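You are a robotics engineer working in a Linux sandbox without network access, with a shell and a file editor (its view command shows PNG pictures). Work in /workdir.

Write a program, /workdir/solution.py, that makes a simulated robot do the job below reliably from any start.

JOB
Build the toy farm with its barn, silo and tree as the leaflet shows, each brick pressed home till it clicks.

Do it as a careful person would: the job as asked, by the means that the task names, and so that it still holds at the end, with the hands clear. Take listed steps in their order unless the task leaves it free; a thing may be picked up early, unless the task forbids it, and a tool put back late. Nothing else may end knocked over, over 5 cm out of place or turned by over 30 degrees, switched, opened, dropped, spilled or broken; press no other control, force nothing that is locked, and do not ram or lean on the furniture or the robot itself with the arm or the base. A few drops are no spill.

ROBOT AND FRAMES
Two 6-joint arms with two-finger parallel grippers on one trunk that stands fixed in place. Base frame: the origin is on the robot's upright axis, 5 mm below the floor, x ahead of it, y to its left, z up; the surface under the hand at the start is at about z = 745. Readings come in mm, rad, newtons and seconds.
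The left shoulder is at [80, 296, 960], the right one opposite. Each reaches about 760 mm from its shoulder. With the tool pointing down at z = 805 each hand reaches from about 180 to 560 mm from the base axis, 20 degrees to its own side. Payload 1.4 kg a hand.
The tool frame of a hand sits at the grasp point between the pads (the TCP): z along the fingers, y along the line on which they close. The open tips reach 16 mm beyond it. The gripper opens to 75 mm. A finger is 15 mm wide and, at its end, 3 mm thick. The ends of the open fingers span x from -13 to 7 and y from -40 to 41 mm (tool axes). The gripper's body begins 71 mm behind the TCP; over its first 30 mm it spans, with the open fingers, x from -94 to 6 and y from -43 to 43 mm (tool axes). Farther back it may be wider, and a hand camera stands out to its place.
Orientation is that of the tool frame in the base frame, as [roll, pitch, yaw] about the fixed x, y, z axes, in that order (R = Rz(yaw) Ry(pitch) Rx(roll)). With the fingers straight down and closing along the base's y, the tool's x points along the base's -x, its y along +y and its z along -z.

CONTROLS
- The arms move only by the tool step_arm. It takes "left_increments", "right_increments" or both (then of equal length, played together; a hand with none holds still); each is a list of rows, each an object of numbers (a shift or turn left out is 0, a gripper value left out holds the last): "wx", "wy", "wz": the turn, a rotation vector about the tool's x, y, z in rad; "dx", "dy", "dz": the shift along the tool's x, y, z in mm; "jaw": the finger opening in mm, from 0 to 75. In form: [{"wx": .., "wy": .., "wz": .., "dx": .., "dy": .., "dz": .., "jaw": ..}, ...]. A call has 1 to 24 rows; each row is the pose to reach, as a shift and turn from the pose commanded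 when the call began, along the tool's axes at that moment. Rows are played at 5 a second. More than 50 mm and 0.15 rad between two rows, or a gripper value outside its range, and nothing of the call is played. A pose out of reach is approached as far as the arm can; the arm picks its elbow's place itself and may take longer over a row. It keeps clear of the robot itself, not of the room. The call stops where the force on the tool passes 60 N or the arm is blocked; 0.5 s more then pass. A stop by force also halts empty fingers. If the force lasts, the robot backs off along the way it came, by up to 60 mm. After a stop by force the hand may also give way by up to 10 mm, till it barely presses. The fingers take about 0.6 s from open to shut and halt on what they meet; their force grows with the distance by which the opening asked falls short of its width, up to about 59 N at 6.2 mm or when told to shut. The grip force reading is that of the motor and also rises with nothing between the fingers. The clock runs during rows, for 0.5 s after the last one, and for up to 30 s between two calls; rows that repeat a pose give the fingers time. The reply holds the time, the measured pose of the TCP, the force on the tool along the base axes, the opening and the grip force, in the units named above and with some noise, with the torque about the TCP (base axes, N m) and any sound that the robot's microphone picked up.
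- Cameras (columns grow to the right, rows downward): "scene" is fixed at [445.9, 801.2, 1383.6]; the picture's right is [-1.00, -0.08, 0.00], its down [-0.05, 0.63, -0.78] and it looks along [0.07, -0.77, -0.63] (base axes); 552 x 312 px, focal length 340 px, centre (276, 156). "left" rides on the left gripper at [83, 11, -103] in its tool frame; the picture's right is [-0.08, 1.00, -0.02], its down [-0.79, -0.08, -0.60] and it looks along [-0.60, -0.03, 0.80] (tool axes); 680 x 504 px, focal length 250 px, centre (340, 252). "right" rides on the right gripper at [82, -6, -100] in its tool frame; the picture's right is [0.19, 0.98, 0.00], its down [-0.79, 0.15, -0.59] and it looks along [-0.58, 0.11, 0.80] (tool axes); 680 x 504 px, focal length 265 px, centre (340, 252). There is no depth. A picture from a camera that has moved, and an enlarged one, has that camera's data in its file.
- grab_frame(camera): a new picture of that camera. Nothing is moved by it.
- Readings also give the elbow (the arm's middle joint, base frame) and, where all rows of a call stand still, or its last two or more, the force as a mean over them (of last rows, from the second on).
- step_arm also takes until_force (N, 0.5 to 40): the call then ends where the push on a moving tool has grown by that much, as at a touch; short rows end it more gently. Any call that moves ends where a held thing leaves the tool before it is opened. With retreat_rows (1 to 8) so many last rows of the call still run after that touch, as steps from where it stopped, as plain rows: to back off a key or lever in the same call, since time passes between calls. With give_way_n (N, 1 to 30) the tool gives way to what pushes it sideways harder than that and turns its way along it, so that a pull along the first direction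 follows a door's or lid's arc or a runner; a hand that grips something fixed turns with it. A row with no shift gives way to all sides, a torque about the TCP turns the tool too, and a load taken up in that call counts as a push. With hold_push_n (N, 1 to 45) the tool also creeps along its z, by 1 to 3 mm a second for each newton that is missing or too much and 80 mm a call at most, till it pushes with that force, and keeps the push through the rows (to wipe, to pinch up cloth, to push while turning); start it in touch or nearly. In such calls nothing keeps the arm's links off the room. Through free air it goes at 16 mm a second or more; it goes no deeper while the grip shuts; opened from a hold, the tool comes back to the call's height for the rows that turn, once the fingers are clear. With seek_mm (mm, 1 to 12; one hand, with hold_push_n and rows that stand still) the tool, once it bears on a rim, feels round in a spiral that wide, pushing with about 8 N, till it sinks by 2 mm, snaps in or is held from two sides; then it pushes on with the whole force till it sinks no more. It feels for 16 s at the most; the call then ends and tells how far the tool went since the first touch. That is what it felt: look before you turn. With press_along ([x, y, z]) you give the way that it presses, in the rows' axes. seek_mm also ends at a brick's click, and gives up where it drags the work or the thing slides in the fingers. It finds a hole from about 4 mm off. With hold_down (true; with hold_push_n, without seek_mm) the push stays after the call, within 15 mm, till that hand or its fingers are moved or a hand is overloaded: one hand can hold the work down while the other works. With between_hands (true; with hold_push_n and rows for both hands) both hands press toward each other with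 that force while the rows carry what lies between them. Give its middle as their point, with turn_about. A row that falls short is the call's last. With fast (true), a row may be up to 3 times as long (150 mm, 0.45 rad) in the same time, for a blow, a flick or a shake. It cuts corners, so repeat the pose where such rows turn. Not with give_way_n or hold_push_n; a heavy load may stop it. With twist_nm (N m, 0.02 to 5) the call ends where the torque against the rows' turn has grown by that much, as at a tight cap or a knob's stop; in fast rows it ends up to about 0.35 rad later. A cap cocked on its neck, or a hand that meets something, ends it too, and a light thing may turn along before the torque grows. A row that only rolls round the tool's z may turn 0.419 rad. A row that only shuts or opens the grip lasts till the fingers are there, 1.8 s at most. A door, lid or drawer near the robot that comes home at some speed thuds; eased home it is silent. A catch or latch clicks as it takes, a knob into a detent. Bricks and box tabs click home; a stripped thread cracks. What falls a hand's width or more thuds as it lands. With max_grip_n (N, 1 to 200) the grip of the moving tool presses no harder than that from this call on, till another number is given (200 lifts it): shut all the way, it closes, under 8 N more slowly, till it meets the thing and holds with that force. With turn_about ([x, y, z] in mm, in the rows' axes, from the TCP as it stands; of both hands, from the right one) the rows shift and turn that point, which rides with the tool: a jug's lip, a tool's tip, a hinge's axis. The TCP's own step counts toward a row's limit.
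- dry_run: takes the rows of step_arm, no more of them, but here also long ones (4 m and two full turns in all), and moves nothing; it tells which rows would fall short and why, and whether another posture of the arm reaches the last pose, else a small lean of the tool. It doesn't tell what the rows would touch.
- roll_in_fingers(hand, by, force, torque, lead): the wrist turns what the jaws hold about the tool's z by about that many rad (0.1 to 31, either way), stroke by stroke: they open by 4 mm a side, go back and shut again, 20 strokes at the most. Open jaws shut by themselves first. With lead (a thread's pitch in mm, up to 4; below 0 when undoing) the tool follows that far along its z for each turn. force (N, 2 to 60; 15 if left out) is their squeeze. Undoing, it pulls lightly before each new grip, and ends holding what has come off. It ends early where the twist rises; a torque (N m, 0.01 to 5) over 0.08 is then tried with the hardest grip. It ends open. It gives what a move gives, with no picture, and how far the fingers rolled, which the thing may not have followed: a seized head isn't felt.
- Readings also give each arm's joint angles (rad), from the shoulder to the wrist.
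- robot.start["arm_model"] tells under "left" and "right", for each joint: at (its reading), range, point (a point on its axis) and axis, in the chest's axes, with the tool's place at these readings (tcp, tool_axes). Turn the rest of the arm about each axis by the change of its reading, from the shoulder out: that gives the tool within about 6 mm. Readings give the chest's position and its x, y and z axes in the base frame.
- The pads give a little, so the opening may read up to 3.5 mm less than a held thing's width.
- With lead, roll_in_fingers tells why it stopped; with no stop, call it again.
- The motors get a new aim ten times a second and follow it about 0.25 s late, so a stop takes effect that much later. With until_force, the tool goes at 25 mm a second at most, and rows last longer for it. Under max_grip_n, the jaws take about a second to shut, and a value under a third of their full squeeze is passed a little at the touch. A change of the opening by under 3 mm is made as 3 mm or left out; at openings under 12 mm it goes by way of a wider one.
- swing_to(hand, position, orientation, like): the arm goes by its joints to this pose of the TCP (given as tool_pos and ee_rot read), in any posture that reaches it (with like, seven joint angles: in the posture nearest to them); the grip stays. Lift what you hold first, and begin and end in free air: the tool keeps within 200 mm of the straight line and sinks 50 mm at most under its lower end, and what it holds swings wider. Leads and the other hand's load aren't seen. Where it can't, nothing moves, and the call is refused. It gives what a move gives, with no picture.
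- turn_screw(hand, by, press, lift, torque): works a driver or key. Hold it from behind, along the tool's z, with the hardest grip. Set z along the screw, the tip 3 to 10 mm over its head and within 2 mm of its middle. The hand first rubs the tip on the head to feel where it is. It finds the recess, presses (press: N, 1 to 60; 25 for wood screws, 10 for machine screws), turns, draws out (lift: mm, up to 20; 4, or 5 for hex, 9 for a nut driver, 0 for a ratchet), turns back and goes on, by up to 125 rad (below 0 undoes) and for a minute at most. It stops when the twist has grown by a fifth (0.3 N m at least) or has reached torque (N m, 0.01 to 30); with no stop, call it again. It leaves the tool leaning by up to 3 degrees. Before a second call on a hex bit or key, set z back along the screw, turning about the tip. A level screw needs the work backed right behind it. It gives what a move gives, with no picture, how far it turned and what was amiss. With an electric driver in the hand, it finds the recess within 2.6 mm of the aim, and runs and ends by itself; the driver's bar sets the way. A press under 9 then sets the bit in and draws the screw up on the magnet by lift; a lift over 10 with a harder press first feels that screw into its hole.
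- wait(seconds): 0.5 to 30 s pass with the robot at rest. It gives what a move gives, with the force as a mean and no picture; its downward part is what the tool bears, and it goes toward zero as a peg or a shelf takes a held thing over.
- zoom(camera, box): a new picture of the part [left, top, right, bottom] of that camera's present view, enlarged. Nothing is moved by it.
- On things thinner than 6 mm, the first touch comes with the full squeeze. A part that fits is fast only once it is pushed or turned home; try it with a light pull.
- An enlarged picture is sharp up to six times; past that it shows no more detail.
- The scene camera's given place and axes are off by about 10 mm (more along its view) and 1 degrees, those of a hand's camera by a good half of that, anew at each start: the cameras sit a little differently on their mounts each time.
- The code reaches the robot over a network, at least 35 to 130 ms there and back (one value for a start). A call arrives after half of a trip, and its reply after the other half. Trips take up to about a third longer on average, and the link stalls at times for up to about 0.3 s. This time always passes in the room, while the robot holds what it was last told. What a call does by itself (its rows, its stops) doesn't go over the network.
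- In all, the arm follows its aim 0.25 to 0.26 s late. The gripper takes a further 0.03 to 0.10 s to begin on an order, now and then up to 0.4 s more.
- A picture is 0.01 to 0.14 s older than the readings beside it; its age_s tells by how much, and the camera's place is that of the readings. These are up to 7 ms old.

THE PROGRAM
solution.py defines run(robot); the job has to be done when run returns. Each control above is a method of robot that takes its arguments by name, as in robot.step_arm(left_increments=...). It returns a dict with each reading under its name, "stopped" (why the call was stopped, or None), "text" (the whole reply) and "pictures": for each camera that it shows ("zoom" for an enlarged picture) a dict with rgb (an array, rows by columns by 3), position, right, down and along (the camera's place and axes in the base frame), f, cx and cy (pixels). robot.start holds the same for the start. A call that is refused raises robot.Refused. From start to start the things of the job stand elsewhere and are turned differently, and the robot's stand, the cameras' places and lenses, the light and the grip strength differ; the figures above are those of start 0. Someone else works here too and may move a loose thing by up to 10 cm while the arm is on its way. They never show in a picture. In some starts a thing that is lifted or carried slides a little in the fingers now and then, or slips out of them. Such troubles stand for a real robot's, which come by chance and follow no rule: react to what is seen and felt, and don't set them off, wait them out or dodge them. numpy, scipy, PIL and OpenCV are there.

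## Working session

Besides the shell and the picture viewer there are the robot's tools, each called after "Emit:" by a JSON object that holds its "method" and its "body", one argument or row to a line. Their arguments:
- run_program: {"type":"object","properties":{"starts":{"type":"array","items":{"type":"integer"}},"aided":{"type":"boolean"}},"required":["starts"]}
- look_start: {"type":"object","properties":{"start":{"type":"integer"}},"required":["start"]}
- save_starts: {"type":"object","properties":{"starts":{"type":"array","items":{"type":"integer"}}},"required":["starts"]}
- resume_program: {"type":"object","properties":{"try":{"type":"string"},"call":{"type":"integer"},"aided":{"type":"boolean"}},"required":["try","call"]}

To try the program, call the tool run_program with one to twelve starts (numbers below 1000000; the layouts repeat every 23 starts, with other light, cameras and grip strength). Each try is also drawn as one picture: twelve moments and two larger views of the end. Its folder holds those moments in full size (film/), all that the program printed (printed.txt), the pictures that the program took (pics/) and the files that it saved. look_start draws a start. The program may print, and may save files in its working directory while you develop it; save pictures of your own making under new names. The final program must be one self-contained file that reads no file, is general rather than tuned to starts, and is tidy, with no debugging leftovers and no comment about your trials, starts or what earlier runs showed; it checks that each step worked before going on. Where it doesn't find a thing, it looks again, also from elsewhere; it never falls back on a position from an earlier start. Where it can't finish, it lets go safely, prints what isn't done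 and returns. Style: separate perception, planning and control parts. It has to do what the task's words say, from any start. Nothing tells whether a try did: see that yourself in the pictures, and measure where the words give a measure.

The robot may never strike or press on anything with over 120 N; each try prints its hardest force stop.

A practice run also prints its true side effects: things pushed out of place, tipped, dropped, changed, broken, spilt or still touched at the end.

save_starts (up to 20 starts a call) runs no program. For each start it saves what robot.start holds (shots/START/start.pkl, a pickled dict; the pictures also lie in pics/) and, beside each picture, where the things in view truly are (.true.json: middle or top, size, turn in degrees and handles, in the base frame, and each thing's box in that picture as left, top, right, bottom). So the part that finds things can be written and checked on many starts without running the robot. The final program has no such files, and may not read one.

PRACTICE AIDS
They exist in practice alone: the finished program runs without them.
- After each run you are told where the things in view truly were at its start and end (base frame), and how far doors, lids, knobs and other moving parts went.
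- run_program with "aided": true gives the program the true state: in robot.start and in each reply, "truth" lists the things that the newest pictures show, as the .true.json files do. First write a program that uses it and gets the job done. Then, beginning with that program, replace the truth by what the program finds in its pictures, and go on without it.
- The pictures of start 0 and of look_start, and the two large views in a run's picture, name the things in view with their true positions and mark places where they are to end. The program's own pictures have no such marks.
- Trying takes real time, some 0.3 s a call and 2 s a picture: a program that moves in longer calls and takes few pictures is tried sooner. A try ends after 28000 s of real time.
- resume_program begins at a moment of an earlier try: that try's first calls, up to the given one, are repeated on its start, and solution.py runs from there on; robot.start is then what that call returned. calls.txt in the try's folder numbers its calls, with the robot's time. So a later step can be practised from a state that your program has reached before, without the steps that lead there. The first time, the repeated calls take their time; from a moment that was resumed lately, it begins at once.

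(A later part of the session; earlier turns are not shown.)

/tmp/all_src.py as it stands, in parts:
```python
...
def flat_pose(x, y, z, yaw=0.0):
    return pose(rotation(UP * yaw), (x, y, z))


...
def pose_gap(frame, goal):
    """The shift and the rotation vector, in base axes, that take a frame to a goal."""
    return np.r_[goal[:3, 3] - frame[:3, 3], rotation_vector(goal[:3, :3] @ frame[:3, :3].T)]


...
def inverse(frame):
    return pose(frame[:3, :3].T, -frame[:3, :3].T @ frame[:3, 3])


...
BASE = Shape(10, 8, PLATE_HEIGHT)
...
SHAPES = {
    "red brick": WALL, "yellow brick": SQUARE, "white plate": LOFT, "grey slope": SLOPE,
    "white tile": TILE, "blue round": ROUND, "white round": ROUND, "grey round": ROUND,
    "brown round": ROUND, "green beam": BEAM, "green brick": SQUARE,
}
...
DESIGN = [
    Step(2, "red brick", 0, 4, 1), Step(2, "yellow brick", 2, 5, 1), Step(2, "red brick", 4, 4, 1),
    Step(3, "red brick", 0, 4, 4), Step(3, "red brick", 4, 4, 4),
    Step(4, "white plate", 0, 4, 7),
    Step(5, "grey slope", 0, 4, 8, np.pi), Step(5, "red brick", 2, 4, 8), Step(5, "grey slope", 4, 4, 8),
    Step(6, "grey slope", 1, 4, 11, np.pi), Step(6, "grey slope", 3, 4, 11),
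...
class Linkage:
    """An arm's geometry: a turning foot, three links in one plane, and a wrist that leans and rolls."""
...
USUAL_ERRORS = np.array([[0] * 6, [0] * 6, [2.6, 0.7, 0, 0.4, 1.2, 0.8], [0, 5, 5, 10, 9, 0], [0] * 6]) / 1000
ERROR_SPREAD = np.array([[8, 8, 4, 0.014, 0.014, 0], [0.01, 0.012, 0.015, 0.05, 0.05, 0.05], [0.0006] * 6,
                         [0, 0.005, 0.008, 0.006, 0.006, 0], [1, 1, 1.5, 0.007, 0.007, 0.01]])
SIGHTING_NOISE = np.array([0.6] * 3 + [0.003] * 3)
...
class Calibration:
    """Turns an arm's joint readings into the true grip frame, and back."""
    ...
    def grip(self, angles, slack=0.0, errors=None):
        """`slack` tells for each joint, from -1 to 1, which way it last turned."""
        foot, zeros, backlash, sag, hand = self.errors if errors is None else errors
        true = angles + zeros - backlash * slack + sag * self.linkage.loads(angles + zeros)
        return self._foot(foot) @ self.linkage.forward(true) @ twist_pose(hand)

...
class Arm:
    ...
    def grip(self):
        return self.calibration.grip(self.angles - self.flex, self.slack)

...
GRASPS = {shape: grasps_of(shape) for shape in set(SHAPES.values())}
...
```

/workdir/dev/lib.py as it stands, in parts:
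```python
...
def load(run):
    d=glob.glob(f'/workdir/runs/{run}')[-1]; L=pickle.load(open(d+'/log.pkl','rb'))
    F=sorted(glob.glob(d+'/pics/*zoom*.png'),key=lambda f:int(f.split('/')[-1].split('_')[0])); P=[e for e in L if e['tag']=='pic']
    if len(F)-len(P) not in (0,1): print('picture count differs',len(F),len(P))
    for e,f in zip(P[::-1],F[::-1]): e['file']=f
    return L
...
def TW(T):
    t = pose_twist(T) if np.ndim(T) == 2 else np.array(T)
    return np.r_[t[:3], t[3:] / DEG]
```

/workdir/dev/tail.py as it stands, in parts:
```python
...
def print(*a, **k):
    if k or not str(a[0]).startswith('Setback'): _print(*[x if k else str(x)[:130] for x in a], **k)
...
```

```bash
cd /workdir && cat src/35_find.py; cat dev/lib.py dev/v1.py; cat dev/tail.py
```

```text
# ======================================================================================
# Perception: finding the pieces and the base plate
# ======================================================================================

ON_TABLE = np.array([20, 20, 0.7, 0.2 * DEG, 0.2 * DEG, 0.5])
NEAR_TABLE = np.array([20, 20, 5, 0.1 * DEG, 0.1 * DEG, 0.5])
FREE = np.array([20, 20, 20, 0.1, 0.1, 0.5])
FIXED = 0.03 * DEG
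SMALL_TURNS = np.array([0, -4, 4]) * DEG
MAP_GRAIN = 0.5


def level_map(view, level):
    """The picture laid out flat at a height: the image, where it is valid, and its corner's place."""
    height, width = view.clear.shape
    border = np.array(list(itertools.product(np.linspace(0, width, 5), np.linspace(0, height, 5))))
    reach = 1.9 * (view.eye[2] - level)
    outline = view.on_level(border, level)[:, :2].clip(view.eye[:2] - reach, view.eye[:2] + reach)
    corner = outline.min(0)
    size = tuple((np.ptp(outline, axis=0) / MAP_GRAIN).astype(int) + 40)
    lens = np.array([[view.focal, 0, view.centre[0]], [0, view.focal, view.centre[1]], [0, 0, 1]])
    warp = lens @ (inverse(view.camera) @ flat_pose(*corner, level))[:3, [0, 1, 3]] * [MAP_GRAIN, MAP_GRAIN, 1]
    flags = cv2.INTER_LINEAR | cv2.WARP_INVERSE_MAP
    image = cv2.warpPerspective(view.image, warp, size, flags=flags, borderMode=cv2.BORDER_REPLICATE)
    return image, cv2.warpPerspective(view.clear, warp, size, flags=flags), corner


def find_studs(view, level, least=0.3):
    """The pixels of the bright rings that the tops of studs at about this height make."""
    image, valid, corner = level_map(view, level)
    brightness = cv2.GaussianBlur(np.log(cv2.transform(image, np.ones((1, 3))) + 40), (0, 0), 0.6)
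    down, across = np.gradient(brightness)
    scale = valid / (np.hypot(down, across) + 0.012)
    y, x = np.mgrid[-13:14, -13:14] * MAP_GRAIN
    r = np.hypot(x, y) + 1e-6
    ring = np.exp(-4 * (r - STUD_BORE) ** 2) / STUD_BORE - np.exp(-4 * (r - STUD_RADIUS) ** 2) / STUD_RADIUS
    ring /= np.abs(ring).sum()
    match = cv2.filter2D(across * scale, -1, ring * x / r) + cv2.filter2D(down * scale, -1, ring * y / r)
    rows, columns = np.nonzero((match > least) & (match == cv2.dilate(match, np.ones((21, 21)))))
    return view.project(np.c_[np.c_[columns, rows] * MAP_GRAIN + corner, np.full(len(rows), level)])


def stud_groups(points, pitches):
    """Splits studs into square lattices, the largest first: members, their cells, and the lattice's yaw."""
    apart = points[None, :, :2] - points[:, None, :2]
    linked = (norm(apart) > pitches[0]) & (norm(apart) < pitches[1])
    angles = np.arctan2(apart[..., 1], apart[..., 0])
    votes = (np.exp(4j * angles) * linked).sum(1)
    groups, free = [], np.ones(len(points), bool)
    for seed in np.argsort(-np.abs(votes)):
        if not free[seed]:
            continue
        yaw = np.angle(votes[seed] + votes[linked[seed]].sum()) / 4
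        cells, queue, free[seed] = {seed: np.zeros(2)}, [seed], False
        for stud in queue:
            for other in np.flatnonzero(linked[stud] & free & (np.abs(wrap(angles[stud] - yaw, np.pi / 2)) < 0.2)):
                cells[other], free[other] = cells[stud] + direction(angles[stud, other] - yaw)[:2].round(), False
                queue.append(other)
        if len(queue) > 1:
            groups.append((queue, np.array(list(cells.values()))))
    return sorted(groups, key=lambda group: -len(group[0]))


def lattice_frame(cells, points):
    """The level frame in which the points lie at their cells."""
    planned, seen = (cells * PITCH) @ [1, 1j], points[:, :2] @ [1, 1j]
    yaw = np.angle(((seen - seen.mean()) * np.conj(planned - planned.mean())).sum())
    origin = seen.mean() - planned.mean() * np.exp(1j * yaw)
    return flat_pose(origin.real, origin.imag, points[0, 2], yaw)


def lattice_places(shape, cells, least):
    """Every pose in a lattice's frame that puts studs of the shape on at least so many of the cells."""
    for yaw in np.arange(0, shape.period - 0.1, np.pi / 2):
        studs = apply(flat_pose(0, 0, 0, yaw), shape.studs)[:, :2] / PITCH
        span = np.ptp(studs, axis=0).round()
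        for first in itertools.product(*(np.arange(cells[:, k].min() - span[k], cells[:, k].max() + 1) for k in (0, 1))):
            count = ((cells >= first) & (cells <= first + span)).all(1).sum()
            if count >= least:
                yield count, flat_pose(*(first - studs.min(0)) * PITCH, -shape.top, yaw)


def colours_of(view, shape, place):
    """The colour of a piece's top, that of its sides, and that of the table around it."""
    around = direction(np.arange(48) * np.pi / 24)
    rim = around / (1 if shape.form == "round" else np.abs(around).max(1)[:, None]) * np.r_[shape.half, 0]
    top = rim * 0.9 + UP * shape.height
    if len(shape.studs):
        top = (shape.studs[:, None] + around * (STUD_RADIUS + STUD_BORE) / 2).reshape(-1, 3)
    sides = rim + UP * (SLOPE_LIP if shape.form == "slope" else shape.height) * 0.6
    sides = sides[~MODELS[shape].hides(sides, apply(inverse(place), view.eye))]
    table = apply(place, np.vstack([around * (shape.radius + gap) for gap in (12, 20, 28)]))
    table = table[view.sees(table)] if view.sees(table).any() else table
    return [view.colour_at(points) for points in (apply(place, top), apply(place, sides if len(sides) else top), table)]


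def tile_places(view, table):
    """Pale patches of a tile's size."""
    image, valid, corner = level_map(view, table + TILE.height)
    blue = cv2.GaussianBlur(np.log(image[::2, ::2, 2] + 10), (0, 0), 0.7)
    pale = blue - cv2.morphologyEx(blue, cv2.MORPH_OPEN, np.ones((45, 45)))
    mask = (pale > 0.2) & (pale > 0.6 * cv2.dilate(pale, np.ones((15, 15)))) & (valid[::2, ::2] > 0)
    mask = cv2.morphologyEx(mask.astype(np.uint8), cv2.MORPH_OPEN, np.ones((5, 5)))
    for patch in cv2.findContours(mask, cv2.RETR_LIST, cv2.CHAIN_APPROX_SIMPLE)[0]:
        middle, size, angle = cv2.minAreaRect(patch)
        size = np.array(size) * 2 * MAP_GRAIN
        if np.abs(np.sort(size) + 1 - 2 * TILE.half).max() < 7:
            yaw = angle * DEG + (size[0] > size[1]) * np.pi / 2
            yield flat_pose(*(np.array(middle) * 2 * MAP_GRAIN + corner), table, yaw)


def convincing(shape, fit):
    return fit.outline > (0.68 if shape is TILE else 0.5) and fit.studs > 0.33


def in_full_view(view, shape, place):
    """Whether a piece is seen from steeply enough and with room around it, so that its form is certain."""
    away = view.eye - place[:3, 3]
    grown = shape.corners + 4 * np.sign(shape.corners) * [1, 1, 0]
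    return norm(away[:2]) + shape.radius < 1.75 * away[2] and view.sees(apply(place, grown)).all()


def find_shapes(view, table):
    """The pieces that stand upright on the table, by their form alone."""
    pixels = find_studs(view, table + WALL.top)
    found = []
    for members, cells in stud_groups(view.on_level(pixels, table + WALL.top), (13.2, 18.5)):
        tries = []
        for shape in (WALL, SQUARE, BEAM, LOFT, SLOPE, ROUND):
            least = max(2, len(shape.studs) / 2, 0.74 * len(cells))
            if least > len(shape.studs):
                continue
            lattice = lattice_frame(cells, view.on_level(pixels[members], table + shape.top))
            for _, seat in lattice_places(shape, cells, least):
                edges = edges_from(view, MODELS[shape], lattice @ seat)
                place, _ = slide_to_edges(view, edges, lattice @ seat, 0.5)
                tries.append((rate(view, edges, place).score, shape, edges, place))
        tries = sorted(tries, key=lambda entry: -entry[0])[:4]
        found += [(shape, fit_edges(view, edges, place, ON_TABLE)) for _, shape, edges, place in tries]
    found += [(TILE, refit(view, MODELS[TILE], place, ON_TABLE, 4, depths=(0,))) for place in tile_places(view, table)]
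    kept = []
    for shape, fit in sorted(found, key=lambda entry: (entry[0] is TILE, -entry[1].score)):
        if convincing(shape, fit) and all(norm(fit.place[:2, 3] - other.place[:2, 3]) > shape.half.min() + rival.half.min() - 4
                                          for rival, other in kept):
            kept.append((shape, fit))
    return kept


def refit(view, model, place, spread, reach, turns=SMALL_TURNS, depths=(0, -3, 3, -6, 6), shown=None):
    """Finds a model again within `reach` mm of where it is expected, turned or nearer by about one of the choices.

    `shown` tells which points are not hidden by other things.
    """
    def edges_at(where):
        edges = edges_from(view, model, where)
        return edges[shown(apply(where, edges[:, :3]))] if shown else edges

    sight, first = unit(place[:3, 3] - view.eye), edges_at(place)
    tries = [slide_to_edges(view, first, shifted(place, sight * depth) @ flat_pose(0, 0, 0, turn), reach)
             for turn, depth in itertools.product(turns, depths)]
    start = max(tries, key=lambda result: result[1])[0]
    rough = fit_edges(view, first, start, spread, (1.5, 1.2, 1.0), expected=place)
    return fit_edges(view, edges_at(rough.place), rough.place, spread, (0.9, 0.7, 0.5), expected=place)


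def between_pads(shape, in_hand):
    """The nearest pose in the grip frame in which a piece lies flat against both pads."""
    up, across = unit(in_hand[:3, 2] * [1, 0, 1]), np.array([0, 1, 0])
    level = np.stack([np.cross(across, up), across, up], 1)
    yaw = yaw_of(level.T @ in_hand[:3, :3])
    yaw -= wrap(yaw, np.pi / 2) * (shape is not ROUND)
    return pose(level @ rotation(UP * yaw), in_hand[:3, 3] * [1, 0, 1])


def find_held(view, shape, grip, opening, in_hand, hidden):
    """The piece in the fingers, which may have slid or tipped in them. `hidden` tells what other things hide."""
    def shown(points):
        x, y, z = apply(inverse(grip), points).T
        at_pads = (np.abs(y) > opening / 2 - 1) & (x < FINGER_FRONT + 1.5) & (x > z - 8) & (z < 1.5)
        return ~at_pads & ~hidden(points)

    def fit_near(guess, tilt, reach, depths=(0,)):
        spread = [3, 3, 3, tilt, tilt, 0.2 if shape is ROUND else FIXED]
        turns = SMALL_TURNS if shape is ROUND else (0,)
        return refit(view, MODELS[shape], grip @ between_pads(shape, guess), spread, reach, turns, depths, shown)

    fit = fit_near(in_hand, FIXED, 4, (0, -3, 3))
    tipped = [fit_near(inverse(grip) @ fit.place, 0.1, 0.5)]
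    if fit.score < 0.55:
        tipped += [fit_near(pose(rotation([0, pitch, 0])) @ in_hand, 0.1, 12, (0, -5, 5, 10))
                   for pitch in np.arange(-24, 25, 8) * DEG]
    best = max(tipped, key=lambda option: option.score)
    if best.score > fit.score + (0.01 if lean_of(inverse(fit.place) @ best.place) > 1.8 * DEG else 0.08):
        SHOW('  slid in hand', fit.score, best.score, TW(inverse(fit.place) @ best.place))  #DBG
        fit = fit_near(inverse(grip) @ best.place, FIXED, 0.5)
    return fit


def on_right_studs(view, model, fit):
    """Studs look alike, so a fit can be whole pitches off. This steps it to where most of the model agrees."""
    edges, place = edges_from(view, model, fit.place), fit.place
    for _ in range(8):
        options = [place @ flat_pose(x * PITCH, y * PITCH, 0) for x, y in itertools.product((0, -1, 1), repeat=2)]
        place = max(options, key=lambda option: (view.agreement(*view.trace(edges, option)) - 0.3).sum())
        if place is options[0]:
            break
    if norm(place[:3, 3] - fit.place[:3, 3]) < 1:
        return fit
    SHOW('  base stepped', TW(inverse(fit.place) @ place))  #DBG
    return fit_edges(view, edges_from(view, model, place), place, FREE, (0.9, 0.6, 0.5))


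def find_base(view, model, guess):
    """The base plate with what is built on it, or None. The guess gives its level and settles ties."""
    level = guess[2, 3] + BASE.top
    pixels = find_studs(view, level, 0.36)
    best = None
    for members, cells in stud_groups(view.on_level(pixels, level), (13.8, 18.2))[:2]:
        if len(cells) < 6 or best:
            break
        start = lattice_frame(cells, view.on_level(pixels[members], level))
        spots = np.c_[cells * PITCH, np.zeros(len(cells))]

        def misfit(twist):
            missed = view.project(apply(start @ twist_pose(twist), spots)) - pixels[members]
            return np.r_[missed.ravel(), twist / [50, 50, 15, 0.02, 0.02, 1]]

        lattice = start @ twist_pose(least_squares(misfit, np.zeros(6), loss="soft_l1", x_scale=FREE).x)
        eye = apply(inverse(lattice), view.eye)
        rays = apply(inverse(lattice), view.on_level(pixels, level)) - eye
        cells = (eye - rays * eye[2] / rays[:, 2:])[:, :2] / PITCH
        cells = cells[norm(cells - cells.round()) < 0.1].round()
        if len(cells) < 6:
            continue
        places = sorted(lattice_places(BASE, cells, 0.7 * len(cells)), key=lambda entry: -entry[0])
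        tries = []
        for count, seat in places:
            for yaw in (0, np.pi) * int(count >= places[0][0] - 1):
                place = lattice @ seat @ flat_pose(0, 0, 0, yaw)
                studs = BASE.studs[view.sees(apply(place, BASE.studs))]
                missing = (~model.hides(studs, apply(inverse(place), view.eye), studs=False)).sum() - count
                same_way = abs(wrap(yaw_of(place) - yaw_of(guess))) < np.pi / 2
                favour = same_way * (0.5 + (norm(place[:2, 3] - guess[:2, 3]) < 8))
                tries.append((count - 0.5 * max(missing, 0) + 2 * favour, favour, place))
        tries = sorted(tries, key=lambda entry: -entry[0])[:4]
        fits = []
        for merit, favour, place in tries:
            if merit > tries[0][0] - 4 and (favour or len(model.parts) > 1):
                edges = edges_from(view, model, place)
                fits.append((rate(view, edges, place).score + 0.02 * favour, edges, place))
        if fits:
            fit = fit_edges(view, *max(fits, key=lambda entry: entry[0])[1:], FREE, (0.9, 0.6, 0.5))
            fit = on_right_studs(view, model, fit)
            best = fit if fit.studs > 0.45 and fit.outline > 0.35 and fit.share > 0.5 else None
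    return best


import glob,pickle,json,time,sys,os
_src=''.join(open(f).read() for f in sorted(glob.glob('/workdir/src/*.py')))
open('/tmp/all_src.py','w').write(_src)
def DBG(*a,**k): pass
def SHOW(*a,**k): pass
exec(compile(_src,'/tmp/all_src.py','exec'))
np.set_printoptions(suppress=True,linewidth=200,precision=2)
def camT(p): return pose(Rotation.from_matrix(np.stack([p['right'],p['down'],p['along']],1)).as_matrix(),p['position'])
def draw(im,view,edges,place,col=(0,255,0),s=1):
    e,px,n=view.trace(edges,place)
    for q in px: cv2.circle(im,tuple(np.round(((q+.5)*s-.5)*16).astype(int)),14 if s>1 else 9,col,-1,cv2.LINE_AA,4)
def grid(ims,cols):
    ims=list(ims)
    while len(ims)%cols: ims.append(ims[0]*0)
    return np.vstack([np.hstack(ims[i:i+cols]) for i in range(0,len(ims),cols)])
def truth(s):
    th={}
    for c in ('scene','left','right'):
        for t in json.load(open(f'/workdir/shots/{s if s<40 else s%23}/pics/000_{c}.true.json'))['things']: th[(t['name'],tuple(t['centre']))]=t
    return list(th.values())
def load(run):
    d=glob.glob(f'/workdir/runs/{run}')[-1]; L=pickle.load(open(d+'/log.pkl','rb'))
    F=sorted(glob.glob(d+'/pics/*zoom*.png'),key=lambda f:int(f.split('/')[-1].split('_')[0])); P=[e for e in L if e['tag']=='pic']
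    if len(F)-len(P) not in (0,1): print('picture count differs',len(F),len(P))
    for e,f in zip(P[::-1],F[::-1]): e['file']=f
    return L
def mkview(e,camera=None,grip=None):
    p=dict(e['pic'],rgb=cv2.imread(e['file'])[...,::-1]); v=View(p,e['camera']); v.cover_hand(e['grip'],e['opening']); v.bgr=cv2.imread(e['file'])
    if camera is not None: v.camera=camera
    return v
def TW(T):
    t = pose_twist(T) if np.ndim(T) == 2 else np.array(T)
    return np.r_[t[:3], t[3:] / DEG]
from lib import *
L=load(sys.argv[1]); calls=[int(c) for c in sys.argv[2:]]
ims=[]; S=float(os.environ.get("S",1)); BOTH=int(os.environ.get("B",0))
for i,e in enumerate(L):
    if e['tag']=='pic' and e['call'] in calls:
        v=mkview(e); im=cv2.resize(v.bgr,None,fx=S,fy=S,interpolation=cv2.INTER_CUBIC)
        ims+=[im.copy()]*BOTH
        for f in L[i+1:]:
            if f['tag']=='pic': break
            if f['tag']=='fit':
                m=MODELS[SHAPES[f['kind']]]; draw(im,v,edges_from(v,m,f['place']),f['place'],(0,255,0),S)
            if f['tag']=='base':
                m=Model([(BASE,pose())]+[(s.shape,s.seat) for s in DESIGN[:f['built']]]); draw(im,v,edges_from(v,m,f['place']),f['place'],(0,0,255),S)
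        ims.append(im)
cv2.imwrite('/workdir/view/a.png',grid(ims,2))


# ---- development wrapper ----
import pickle as _pickle, traceback as _tb, time as _time
_LOG = []
_STATE = dict(call=0, clock=0.0)
_TRACE = open('trace.txt', 'w')
np.set_printoptions(suppress=True, linewidth=220, precision=1)
def DBG(tag, **data):
    if 'pic' in data:
        data['pic'] = {k: v for k, v in data['pic'].items() if k != 'rgb'}; data['truth'] = _STATE.pop('truth', None)
    _LOG.append(dict(tag=tag, call=_STATE['call'], clock=_STATE['clock'], **data))
def SHOW(*a):
    a = [round(float(x), 2) if isinstance(x, (float, np.floating)) else x for x in a]
    print(f"[{_STATE['call']} {_STATE['clock']:.0f}s]", *a, file=_TRACE, flush=True)
def TW(T):
    t = pose_twist(T) if np.ndim(T) == 2 else np.array(T)
    return np.r_[t[:3], t[3:] / DEG]
def _shared():
    d = {f'shape{k}': v for k, v in dict(SHAPES, base=BASE).items()}
    d.update({f'step{i}': v for i, v in enumerate(DESIGN)})
    d.update({f'grasp{k}{i}': g for k, v in SHAPES.items() for i, g in enumerate(GRASPS[v])})
    d.update({f'class{k}': v for k, v in globals().items() if isinstance(v, type) and v.__module__ == Arm.__module__})
    return d
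class _Pick(_pickle.Pickler):
    def persistent_id(s, o): return 'robot' if isinstance(o, _Proxy) else s.ids.get(id(o))
class _Unpick(_pickle.Unpickler):
    def persistent_load(s, k): return s.things[k]
def CHECK(builder, **more):
    with open(f"state_{_STATE['call']}.pkl", 'wb') as f:
        p = _Pick(f); p.ids = {id(v): k for k, v in _shared().items()}; p.dump(dict(builder=builder, call=_STATE['call'], **more))
def RESUME(robot):
    import io, base64, zlib
    u = _Unpick(io.BytesIO(zlib.decompress(base64.b64decode(_SAVED)))); u.things = dict(_shared(), robot=robot)
    d = u.load(); _STATE['call'] = d['call']
    return d
class _Proxy:
    def __init__(s, r): s._r = r; s.start = r.start; s.Refused = r.Refused
    def __getattr__(s, name):
        def call(**kw):
            r = getattr(s._r, name)(**kw)
            _STATE['call'] += 1; _STATE['clock'] = r.get('clock', _STATE['clock'])
            if r.get('truth'): _STATE['truth'] = r['truth']
            extra = [l for l in r['text'].split('\n') if not l.startswith(('left_', 'right_', 'clock', 'chest', 'left joints', 'right joints'))]
            if extra and not r.get('pictures'): SHOW('  TEXT', name, extra)
            return r
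        return call
_print = print
def print(*a, **k):
    if k or not str(a[0]).startswith('Setback'): _print(*[x if k else str(x)[:130] for x in a], **k)
_run = run
def run(robot):
    t = _time.time()
    try: _run(_Proxy(robot))
    except Exception:
        SHOW(_tb.format_exc()); _print('CRASH', _tb.format_exc()[-300:])
    finally:
        SHOW('real', _time.time() - t, 'cpu', _time.process_time())
        _pickle.dump(_LOG, open('log.pkl', 'wb'))
```

```bash
cd /workdir/dev && python v1.py 019_start63 23 25 27 29 31 123 && cat > b1.py <<'E'
from lib import *
L=load(sys.argv[1]); a,b=map(int,sys.argv[2:4]); tb=None
for e in L:
    if e['tag']=='mount': print('mount',e['side'],e['fit'],TW(e['place']))
    if e['tag']=='pic':
        p=e
        for t in e.get('truth') or []:
            if 'base' in t['name']: tb=t
    if e['tag']=='base' and a<=e['call']<=b:
        print(e['call'],p['side'],TW(e['place']),round(e['outline'],2),round(e['studs'],2),round(e['share'],2),tb and tb['centre'],p['q'],p['slack'])
E
python b1.py 019_start63 0 60
```

```text
mount left 0.91251284 [ 3.26  4.89 12.68  0.09 -0.1  -0.23]
mount right 0.9345771 [ 5.15  1.88 17.67 -0.29  0.16 -0.05]
12 right [525.79 106.58 732.39  -1.16   3.24 -70.31] 0.79 0.89 0.91 [542.0, 104.0, 748.0] [0.65 0.84 0.81 1.31 1.57 0.01] [ 1.    1.   -1.    1.    1.    0.69]
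14 right [547.89  98.65 740.47  -1.18   0.12 -70.72] 0.82 1.06 1.0 [542.0, 104.0, 748.0] [0.92 1.05 0.64 1.13 2.03 0.93] [ 1.  1. -1. -1.  1.  1.]
16 right [549.52  96.44 740.12  -0.13   0.02 -72.7 ] 0.78 1.08 1.0 [542.0, 104.0, 748.0] [ 0.68  0.81  1.07  0.75  1.52 -0.03] [-1. -1.  1. -1. -1. -1.]
18 right [549.9   96.65 741.74   0.09  -0.13 -72.89] 0.8 1.08 1.0 [542.0, 104.0, 748.0] [ 0.45  1.03  0.67  1.1   1.01 -0.96] [-1.  1. -1.  1. -1. -1.]
20 right [549.68  96.12 739.    -0.12   0.06 -72.95] 0.76 1.08 1.0 [542.0, 104.0, 748.0] [ 0.68  0.92  0.95  0.76  1.51 -0.04] [ 1. -1.  1. -1.  1.  1.]
23 left [519.21 120.12 730.52  -2.01   5.86 -68.75] 0.87 1.07 0.99 [542.0, 104.0, 748.0] [0.41 0.77 0.93 1.18 1.57 0.01] [ 1.    1.   -1.    1.   -1.    0.53]
25 left [547.95  95.09 745.77  -0.22  -0.52 -73.18] 0.93 1.06 1.0 [542.0, 104.0, 748.0] [ 0.31  1.04  0.74  1.31  1.27 -1.03] [-1.  1. -1.  1. -1. -1.]
27 left [558.93  99.69 735.91  -0.16   0.23 -72.56] 0.83 1.05 1.0 [542.0, 104.0, 748.0] [0.4  0.4  1.73 0.57 1.58 0.07] [ 1. -1.  1. -1.  1.  1.]
29 left [548.42  98.33 738.14   0.2   -0.5  -73.05] 0.81 1.08 1.0 [542.0, 104.0, 748.0] [0.44 1.09 0.61 1.3  1.83 0.88] [ 1.  1. -1.  1.  1.  1.]
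31 left [547.23  96.52 736.16   0.1   -0.19 -73.14] 0.94 1.09 0.98 [542.0, 104.0, 748.0] [0.4  1.11 0.64 1.21 1.59 0.08] [-1.  1.  1. -1. -1. -1.]
34 right [558.53  96.15 735.24   0.02  -0.05 -73.06] 0.78 1.08 1.0 [542.0, 104.0, 748.0] [ 0.69  1.05  0.59  1.06  1.51 -0.03] [ 1.  1. -1. -1. -1.  1.]
36 right [528.03 102.56 731.86  -1.51   2.4  -69.84] 0.8 1.01 1.0 [542.0, 104.0, 748.0] [0.68 0.78 0.87 1.03 1.57 0.  ] [-1. -1.  1. -1.  1.  1.]
38 right [545.49 102.55 735.63  -1.26   0.98 -70.16] 0.8 1.07 1.0 [542.0, 104.0, 748.0] [0.92 1.06 0.6  1.14 2.05 0.94] [ 1.  1. -1.  1.  1.  1.]
40 right [550.66  97.61 737.66  -0.     0.02 -72.62] 0.8 1.08 1.0 [542.0, 104.0, 748.0] [ 0.68  0.8   1.08  0.74  1.52 -0.03] [-1. -1.  1. -1. -1. -1.]
42 right [550.93  97.26 737.76   0.12  -0.06 -72.77] 0.8 1.08 1.0 [542.0, 104.0, 748.0] [ 0.45  1.03  0.66  1.1   1.01 -0.95] [-1.  1. -1.  1. -1. -1.]
44 right [550.17  96.26 736.6   -0.14   0.02 -72.83] 0.77 1.08 1.0 [542.0, 104.0, 748.0] [ 0.68  0.92  0.97  0.74  1.51 -0.03] [ 1. -1.  1. -1.  1.  1.]
47 left [519.6  120.69 729.36  -2.07   5.9  -68.7 ] 0.86 1.06 0.99 [542.0, 104.0, 748.0] [0.41 0.75 0.96 1.17 1.57 0.01] [ 1.  1. -1. -1. -1. -1.]
49 left [547.32  94.13 745.19  -0.11  -0.41 -73.27] 0.93 1.06 1.0 [542.0, 104.0, 748.0] [ 0.31  1.03  0.75  1.3   1.27 -1.03] [-1.  1. -1.  1. -1. -1.]
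51 left [559.28  99.28 736.71  -0.16   0.15 -72.39] 0.83 1.05 1.0 [542.0, 104.0, 748.0] [0.4  0.4  1.73 0.57 1.57 0.07] [ 1. -1.  1. -1.  1.  1.]
53 left [549.52  99.72 739.44   0.24  -0.42 -72.85] 0.82 1.08 1.0 [542.0, 104.0, 748.0] [0.43 1.08 0.65 1.28 1.83 0.87] [ 1.  1. -1.  1.  1.  1.]
55 left [546.85  95.54 737.39   0.17  -0.22 -73.21] 0.94 1.08 0.99 [542.0, 104.0, 748.0] [0.39 1.12 0.64 1.21 1.58 0.08] [-1.  1. -1. -1. -1. -1.]
58 right [558.33  97.27 736.71   0.06  -0.1  -72.91] 0.82 1.08 1.0 [542.0, 104.0, 748.0] [ 0.69  1.06  0.61  1.05  1.51 -0.03] [ 1.  1. -1. -1. -1.  1.]
60 right [527.89 102.92 732.31  -1.46   2.44 -69.84] 0.81 1.01 1.0 [542.0, 104.0, 748.0] [0.67 0.78 0.87 1.04 1.57 0.  ] [-1. -1.  1. -1.  1.  1.]
```

View /workdir/view/a.png

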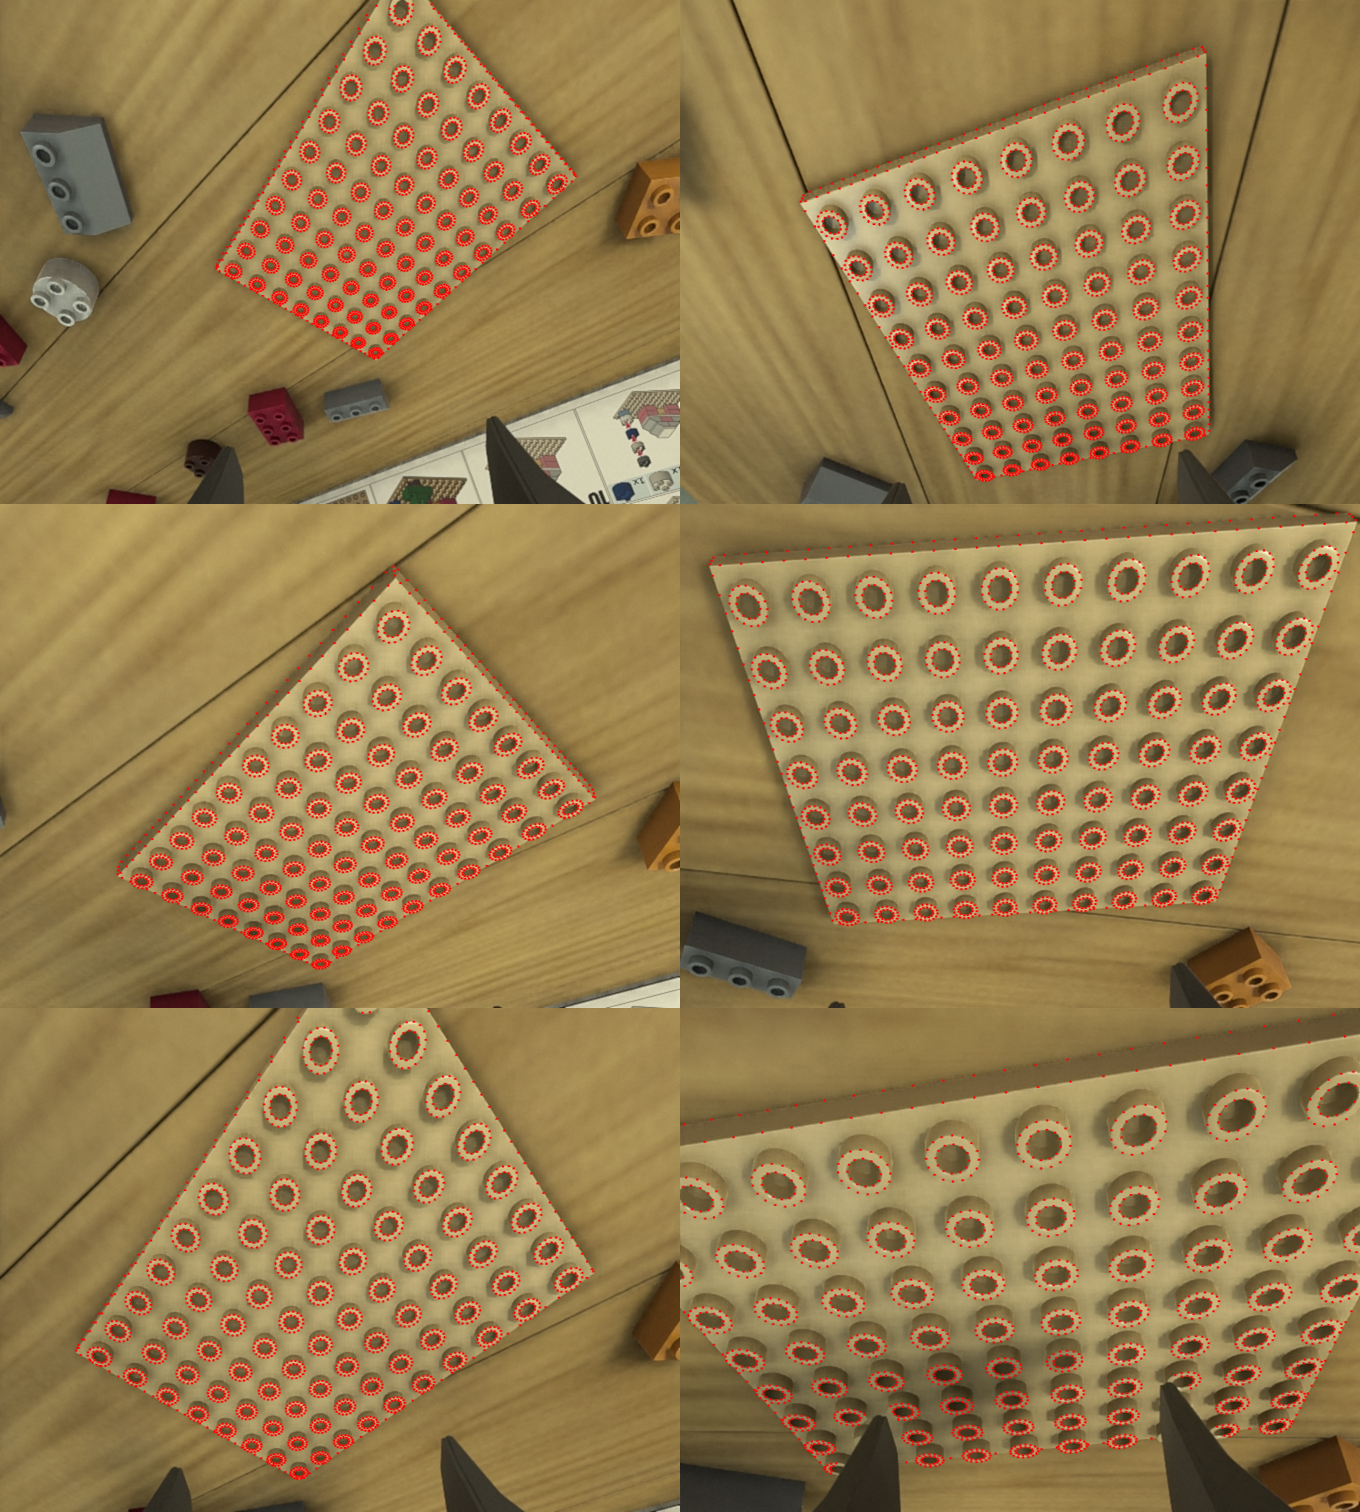

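```bash
cd /workdir/dev && ls; ls ../runs/019_start63 | head -20; cat > b2.py <<'E'
from lib import *
import sys
run=sys.argv[1]; last=int(sys.argv[2]); scale=float(sys.argv[3]) if len(sys.argv)>3 else 1
L=load(run); start=pickle.load(open('/workdir/shots/0/start.pkl','rb'))
S=[]
for e in L:
    if e['tag']=='pic': p=e
    if e['tag']=='base' and e['call']<=last: S.append((e['call'],p['side'],p['q'],p['slack'],inverse(p['grip'])@e['place']))
C={s:Calibration(Linkage(start,s)) for s in('left','right')}
def res(x,show=False):
    out=[]
    E={'left':USUAL_ERRORS+x[4:34].reshape(5,6)*ERROR_SPREAD,'right':USUAL_ERRORS+x[34:64].reshape(5,6)*ERROR_SPREAD}
    for c,s,q,sl,seen in S:
        g=pose_gap(flat_pose(*x[:4]),C[s].grip(q,sl,E[s])@seen); out.append(g/SIGHTING_NOISE)
        if show: print(c,s,TW(g))
    return np.r_[np.concatenate(out),x[4:]/scale]
x0=np.r_[540,100,745,-1.25,np.zeros(60)]
r=least_squares(res,x0,x_scale=np.r_[1,1,1,.01,np.ones(60)])
res(r.x,True); print(r.x[:4],2*r.cost); print(r.x[4:34].reshape(5,6)); print(r.x[34:].reshape(5,6))
E
python b2.py 019_start63 140
```

```text
a1.py
a2.py
a3.py
a4.py
a5.py
a6.py
a7.py
b1.py
build.py
c1.py
d2.py
d3.py
dims.py
ed.py
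fl.py
grid.py
h1.py
h2.py
lay.py
lib.py
m.py
mos.py
o1.py
s1.py
sheet.py
sum.py
t1.py
t2.py
t3.py
t4.py
t5.py
t6.py
t7.py
t8.py
t9.py
tail.py
tr.sh
v1.py
v2.py
calls.txt
film
film.png
log.pkl
pics
printed.txt
solution.py
state_121.pkl
state_123.pkl
state_129.pkl
state_135.pkl
state_141.pkl
state_147.pkl
state_153.pkl
state_159.pkl
state_165.pkl
state_171.pkl
state_177.pkl
state_183.pkl
state_189.pkl
12 right [-0.16  0.29 -0.96 -0.1  -0.1   0.04]
14 right [-0.34  0.2  -0.58  0.01  0.02 -0.02]
16 right [-0.14  0.03 -0.28  0.03  0.09  0.06]
18 right [-0.02  0.11  0.29  0.01 -0.   -0.01]
20 right [-0.55  0.19 -0.94 -0.07  0.09  0.06]
23 left [ 0.69  0.22 -1.21  0.25  0.32  0.04]
25 left [-0.53  0.38  1.54  0.01 -0.07 -0.  ]
27 left [ 0.04  0.88 -0.41  0.13 -0.12 -0.06]
29 left [-2.28 -2.5   1.33 -0.17 -0.25 -0.09]
31 left [-1.51 -0.07  2.17 -0.14 -0.11  0.08]
34 right [ 0.66 -1.44 -0.41 -0.03  0.02 -0.09]
36 right [ 0.31 -0.33  0.35 -0.01 -0.12 -0.07]
38 right [0.16 0.13 0.03 0.04 0.02 0.03]
40 right [0.04 0.55 0.38 0.05 0.03 0.11]
42 right [-0.17  0.24  0.36  0.04  0.06 -0.1 ]
44 right [-0.41  0.   -0.43 -0.08  0.05  0.01]
47 left [ 2.5   0.01 -1.58  0.17  0.18  0.03]
49 left [-1.35 -0.49  1.04  0.1  -0.01 -0.2 ]
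51 left [ 0.22  0.77 -0.1   0.1  -0.12 -0.06]
53 left [-1.15 -0.87  1.05 -0.19 -0.22 -0.  ]
55 left [-2.64 -0.46  1.42 -0.08  0.02 -0.07]
58 right [ 0.24 -0.21  0.67 -0.01 -0.07  0.02]
60 right [ 0.22 -0.12  0.76  0.03 -0.11 -0.06]
62 right [-0.01  0.49  0.42  0.08 -0.01  0.04]
64 right [0.24 0.16 0.33 0.05 0.02 0.07]
66 right [-0.46  0.07 -0.14 -0.02  0.07 -0.  ]
68 right [-0.21  0.25 -0.56 -0.1  -0.01  0.11]
71 left [ 2.26  0.15 -0.98  0.22  0.16  0.01]
73 left [-1.45 -0.71  1.49  0.05 -0.04 -0.2 ]
75 left [ 0.11  0.96 -0.26  0.11 -0.12 -0.06]
77 left [-1.54 -1.57  1.15 -0.18 -0.23  0.02]
79 left [-2.85 -0.68  1.48 -0.06  0.01 -0.09]
82 right [ 0.61 -0.63  0.73  0.09 -0.03 -0.12]
123 left [ 0.68  2.29 -2.72  0.1   0.24  0.06]
127 left [ 1.85  0.23 -0.36 -0.17  0.09  0.24]
129 left [ 1.84  0.69 -2.07  0.05  0.05 -0.05]
133 left [ 1.7  -0.22 -0.16 -0.22  0.1   0.22]
135 left [ 1.52  0.79 -2.07  0.05  0.07 -0.11]
139 left [ 1.89  0.24 -0.75 -0.13  0.16  0.22]
[551.58 100.46 740.51  -1.28] 569.9258407896345
[[ 0.03 -0.87  0.19 -0.53 -3.28  0.  ]
 [-0.53 -3.11  3.75 -2.99 -0.23 -1.45]
 [-5.26 -0.06  2.31 -2.6   0.33 -1.03]
 [-0.    6.11  1.11  3.53 -1.28 -0.  ]
 [ 0.84 -0.79 -2.89  1.87  0.86  0.64]]
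[[-0.03  0.87 -0.19 -0.28 -0.6   0.  ]
 [-0.51 -0.2  -0.13 -0.37  0.95  0.81]
 [-1.01 -0.92  0.45 -0.14 -0.94 -0.28]
 [ 0.   -0.21 -0.02 -0.05  0.06  0.  ]
 [ 0.27  0.05 -0.    0.06 -0.62  0.14]]
```

```bash
cd /workdir/dev && cat >> lib.py <<'E'
def state(run,call=None):
    d=glob.glob(f'/workdir/runs/{run}')[-1]
    fs={int(f.split('_')[-1][:-4]):f for f in glob.glob(d+'/state_*.pkl')}
    c=min(fs) if call is None else max(k for k in fs if k<=call)
    th={f'shape{k}': v for k, v in dict(SHAPES, base=BASE).items()}
    th.update({f'step{i}': v for i, v in enumerate(DESIGN)})
    th.update({f'grasp{k}{i}': g for k, v in SHAPES.items() for i, g in enumerate(GRASPS[v])})
    th.update({f'class{k}': v for k, v in globals().items() if isinstance(v, type)}); th['robot']=None
    class U(pickle.Unpickler):
        def persistent_load(s,k): return th[k]
    return U(open(fs[c],'rb')).load()['builder']
E
cat > b3.py <<'E'
from lib import *
for run in ('019_start63','019_start51','019_start49','019_start47'):
    b=state(run)
    for a in b.arms:
        print(run,a.side,a.linkage.foot,a.linkage.shoulder,a.linkage.links,TW(a.linkage.hand),a.lens['f']); print(((a.calibration.errors-USUAL_ERRORS)/(ERROR_SPREAD+1e-9)).ravel())
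E
python b3.py; head -40 ../runs/019_start63/calls.txt | cut -c1-200 | tail -20
```

```text
019_start63 left [ 60.03 299.99 919.1 ] (19.969944309282425+40.89999999999998j) [  0.08+263.99j 244.93 +60.01j   0.06 -73.98j] [ -44.02   -0.   -182.3    -0.01 -180.      0.  ] 258.1
[0. 0. 0. 0. 0. 0. 0. 0. 0. 0. 0. 0. 0. 0. 0. 0. 0. 0. 0. 0. 0. 0. 0. 0. 0. 0. 0. 0. 0. 0.]
019_start63 right [  59.97 -300.01  919.1 ] (19.948433420951233+40.89999999999998j) [  0.06+263.98j 244.98 +60.01j  -0.02 -73.97j] [ -44.     -0.02 -182.27   -0.02 -179.99   -0.  ] 256.4
[0. 0. 0. 0. 0. 0. 0. 0. 0. 0. 0. 0. 0. 0. 0. 0. 0. 0. 0. 0. 0. 0. 0. 0. 0. 0. 0. 0. 0. 0.]
019_start51 left [ 60.09 299.98 919.  ] (19.991978904000817+40.89999999999998j) [  0.01+264.02j 245.05 +59.94j  -0.03 -74.j  ] [ -43.99   -0.14 -182.29   -0.04 -180.      0.01] 280.8
[0. 0. 0. 0. 0. 0. 0. 0. 0. 0. 0. 0. 0. 0. 0. 0. 0. 0. 0. 0. 0. 0. 0. 0. 0. 0. 0. 0. 0. 0.]
019_start51 right [  59.91 -300.02  919.  ] (19.988135251022165+40.89999999999998j) [ -0.01+264.01j 245.01 +59.94j  -0.04 -73.97j] [ -43.91   -0.09 -182.33   -0.03 -180.     -0.  ] 309.3
[0. 0. 0. 0. 0. 0. 0. 0. 0. 0. 0. 0. 0. 0. 0. 0. 0. 0. 0. 0. 0. 0. 0. 0. 0. 0. 0. 0. 0. 0.]
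019_start49 left [ 59.99 300.08 919.  ] (20.039181036312314+40.89999999999998j) [ -0.08+264.j   245.08 +59.95j  -0.03 -73.99j] [ -43.97   -0.13 -182.23   -0.02 -179.99    0.01] 275.0
[0. 0. 0. 0. 0. 0. 0. 0. 0. 0. 0. 0. 0. 0. 0. 0. 0. 0. 0. 0. 0. 0. 0. 0. 0. 0. 0. 0. 0. 0.]
019_start49 right [  59.81 -299.92  919.  ] (19.99221038283892+40.89999999999998j) [  0.03+263.95j 244.95 +60.02j   0.06 -74.01j] [ -44.03   -0.06 -182.29    0.02  180.      0.  ] 314.1
[0. 0. 0. 0. 0. 0. 0. 0. 0. 0. 0. 0. 0. 0. 0. 0. 0. 0. 0. 0. 0. 0. 0. 0. 0. 0. 0. 0. 0. 0.]
019_start47 left [ 60.13 299.99 919.1 ] (19.988140467836075+40.89999999999998j) [  0.06+264.01j 244.9  +59.98j   0.06 -74.04j] [ -43.97    0.02 -182.23    0.01  180.      0.01] 299.0
[0. 0. 0. 0. 0. 0. 0. 0. 0. 0. 0. 0. 0. 0. 0. 0. 0. 0. 0. 0. 0. 0. 0. 0. 0. 0. 0. 0. 0. 0.]
019_start47 right [  60.07 -300.01  919.1 ] (20.041184340239496+40.89999999999998j) [  0.  +263.97j 245.   +60.05j  -0.06 -74.05j] [ -44.01   -0.05 -182.25   -0.02 -180.     -0.01] 279.5
[0. 0. 0. 0. 0. 0. 0. 0. 0. 0. 0. 0. 0. 0. 0. 0. 0. 0. 0. 0. 0. 0. 0. 0. 0. 0. 0. 0. 0. 0.]
21 36.4 s step_arm
22 39.9 s step_arm
23 40.0 s zoom
24 43.9 s step_arm
25 44.0 s zoom
26 47.6 s step_arm
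27 47.7 s zoom
28 51.6 s step_arm
29 51.6 s zoom
30 55.1 s step_arm
31 55.1 s zoom
32 59.8 s step_arm
33 64.6 s step_arm
34 64.6 s zoom
35 67.3 s step_arm
36 67.4 s zoom
37 71.0 s step_arm
38 71.1 s zoom
39 74.2 s step_arm
40 74.2 s zoom
```

```bash
cd /workdir/dev && python b2.py 019_start63 140 10 | grep -v right; python b1.py 019_start63 120 140
```

```text
23 left [-0.54  0.05 -0.27  0.09  0.32  0.05]
25 left [ 0.13  0.16  0.85  0.11 -0.01 -0.06]
27 left [-1.07  0.51  0.32  0.1  -0.29  0.06]
29 left [-1.69 -2.31  0.99 -0.1  -0.21 -0.09]
31 left [ 0.04  0.01  2.04 -0.23 -0.11  0.07]
47 left [ 1.98 -0.35 -0.42  0.01  0.07 -0.07]
49 left [-0.71 -0.69  0.36  0.21  0.05 -0.25]
51 left [-0.88  0.31  0.61  0.06 -0.29  0.07]
53 left [-0.53 -0.76  0.77 -0.12 -0.2  -0.01]
55 left [-1.55 -0.18  0.84 -0.13  0.09 -0.08]
71 left [ 1.74 -0.17  0.15  0.07  0.06 -0.09]
73 left [-0.76 -0.9   0.74  0.15  0.02 -0.26]
75 left [-1.    0.48  0.44  0.06 -0.3   0.06]
77 left [-0.89 -1.52  0.86 -0.12 -0.21  0.01]
79 left [-1.79 -0.34  0.93 -0.11  0.09 -0.1 ]
123 left [ 0.57  2.26 -3.16  0.3   0.39  0.1 ]
127 left [ 0.99  1.07 -0.52 -0.24  0.08  0.23]
129 left [ 2.12  0.35 -2.16  0.2   0.11 -0.01]
133 left [ 0.9   0.54 -0.36 -0.3   0.08  0.21]
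135 left [ 1.86  0.5  -2.14  0.21  0.14 -0.07]
139 left [ 1.08  0.97 -0.88 -0.22  0.13  0.21]
[553.14  99.55 741.09  -1.29] 322.07130260504914
[[  0.29  -1.64  -0.11   0.8    1.14   0.  ]
 [ -1.28 -12.98   9.29  -3.14  -0.08  -1.7 ]
 [ -6.92   1.46   3.51  -3.87   0.03  -3.27]
 [  0.     9.61  -6.17   9.46  -1.29   0.  ]
 [  1.38  -0.99  -0.03   2.77   0.1    0.77]]
[[-0.22  1.27  0.11 -0.38 -0.6  -0.  ]
 [-1.34  0.95 -2.47 -0.25  0.93  0.76]
 [-1.34 -2.6   0.   -0.41 -1.74 -1.38]
 [-0.   -1.72  3.53 -0.2   0.72 -0.  ]
 [ 0.54 -0.11  0.74 -0.12 -0.94  0.2 ]]
mount left 0.91251284 [ 3.26  4.89 12.68  0.09 -0.1  -0.23]
mount right 0.9345771 [ 5.15  1.88 17.67 -0.29  0.16 -0.05]
123 left [554.49  98.95 731.83  -0.19   0.39 -73.02] 0.76 1.05 0.85 [542.0, 104.0, 748.0] [0.42 1.01 1.1  0.79 1.85 0.74] [ 1.  1. -1. -1.  1.  1.]
127 left [555.12  97.65 735.44  -0.08  -0.08 -73.02] 0.84 1.05 1.0 [542.0, 104.0, 748.0] [0.39 0.8  0.87 1.29 1.59 0.08] [-1. -1. -1.  1. -1. -1.]
129 left [554.78  98.01 731.8   -0.14   0.45 -73.01] 0.75 1.05 0.83 [542.0, 104.0, 748.0] [0.43 1.   1.13 0.78 1.85 0.74] [ 1.  1.  1. -1.  1.  1.]
133 left [555.22  97.66 736.28  -0.08  -0.14 -72.92] 0.86 1.05 1.0 [542.0, 104.0, 748.0] [0.39 0.81 0.86 1.29 1.58 0.08] [-1. -1. -1.  1. -1. -1.]
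135 left [554.37  98.21 731.9   -0.15   0.48 -73.01] 0.78 1.04 0.84 [542.0, 104.0, 748.0] [0.42 1.   1.11 0.79 1.85 0.75] [ 1.  1.  1. -1.  1.  1.]
139 left [555.53  98.22 735.8   -0.03  -0.01 -72.86] 0.86 1.04 1.0 [542.0, 104.0, 748.0] [0.39 0.79 0.88 1.29 1.58 0.07] [-1. -1. -1.  1. -1. -1.]
```

```bash
cd /workdir/dev && cat > b4.py <<'E'
from lib import *
for d in sorted(glob.glob('/workdir/runs/01[5-9]*')):
    run=d.split('/')[-1]
    if not os.path.exists(d+'/log.pkl'): continue
    L=pickle.load(open(d+'/log.pkl','rb'))
    P=[e for e in L if e['tag']=='pic']
    if not P: continue
    if run=='019_start63': print(P[0]['pic'].keys()); print(open(glob.glob(d+'/pics/*zoom*.json')[0]).read()[:600])
    calls=[l.split() for l in open(d+'/calls.txt') if l[0].isdigit()]
    dt=[float(b[1])-float(a[1]) for a,b in zip(calls,calls[1:]) if b[3]=='zoom' and a[3]=='step_arm']
    print(run,[(s,np.percentile([e['pic'].get('age_s',np.nan) for e in P if e['side']==s] or [0],[0,50,100])*1000) for s in('left','right')],np.mean(dt).round(3))
E
python b4.py
```

```text
015_start11 [('left', array([12., 31., 45.])), ('right', array([17., 33., 48.]))] 0.127
015_start19 [('left', array([19. , 35.5, 52. ])), ('right', array([19., 35., 52.]))] 0.137
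015_start4 [('left', array([13. , 32.5, 46. ])), ('right', array([17. , 30.5, 48. ]))] 0.04
015_start6 [('left', array([105., 122., 135.])), ('right', array([110., 128., 140.]))] 0.096
018_start47 [('left', array([ 68.,  85., 101.])), ('right', array([ 70.,  86., 103.]))] 0.066
018_start49 [('left', array([ 77.,  96., 110.])), ('right', array([ 76. ,  94.5, 108. ]))] 0.107
018_start66 [('left', array([19., 37., 52.])), ('right', array([22., 38., 50.]))] 0.043
018_start67 [('left', array([24., 41., 57.])), ('right', array([22., 39., 54.]))] 0.127
019_start47 [('left', array([ 68.,  85., 100.])), ('right', array([ 70.,  86., 103.]))] 0.069
019_start49 [('left', array([ 77.,  95., 110.])), ('right', array([ 74.,  89., 107.]))] 0.113
019_start51 [('left', array([108. , 120.5, 139. ])), ('right', array([105., 122., 138.]))] 0.124
dict_keys(['position', 'right', 'down', 'along', 'f', 'cx', 'cy', 'age_s'])
{"position": [397.0, 164.0, 1013.8], "right": [0.5187, 0.8548, 0.0125], "down": [0.519, -0.3265, 0.7899], "along": [0.6794, -0.4033, -0.613], "f": 474.3, "cx": 340.0, "cy": 463.1, "age_s": 0.037}
019_start63 [('left', array([21., 37., 54.])), ('right', array([24., 38., 55.]))] 0.044
```

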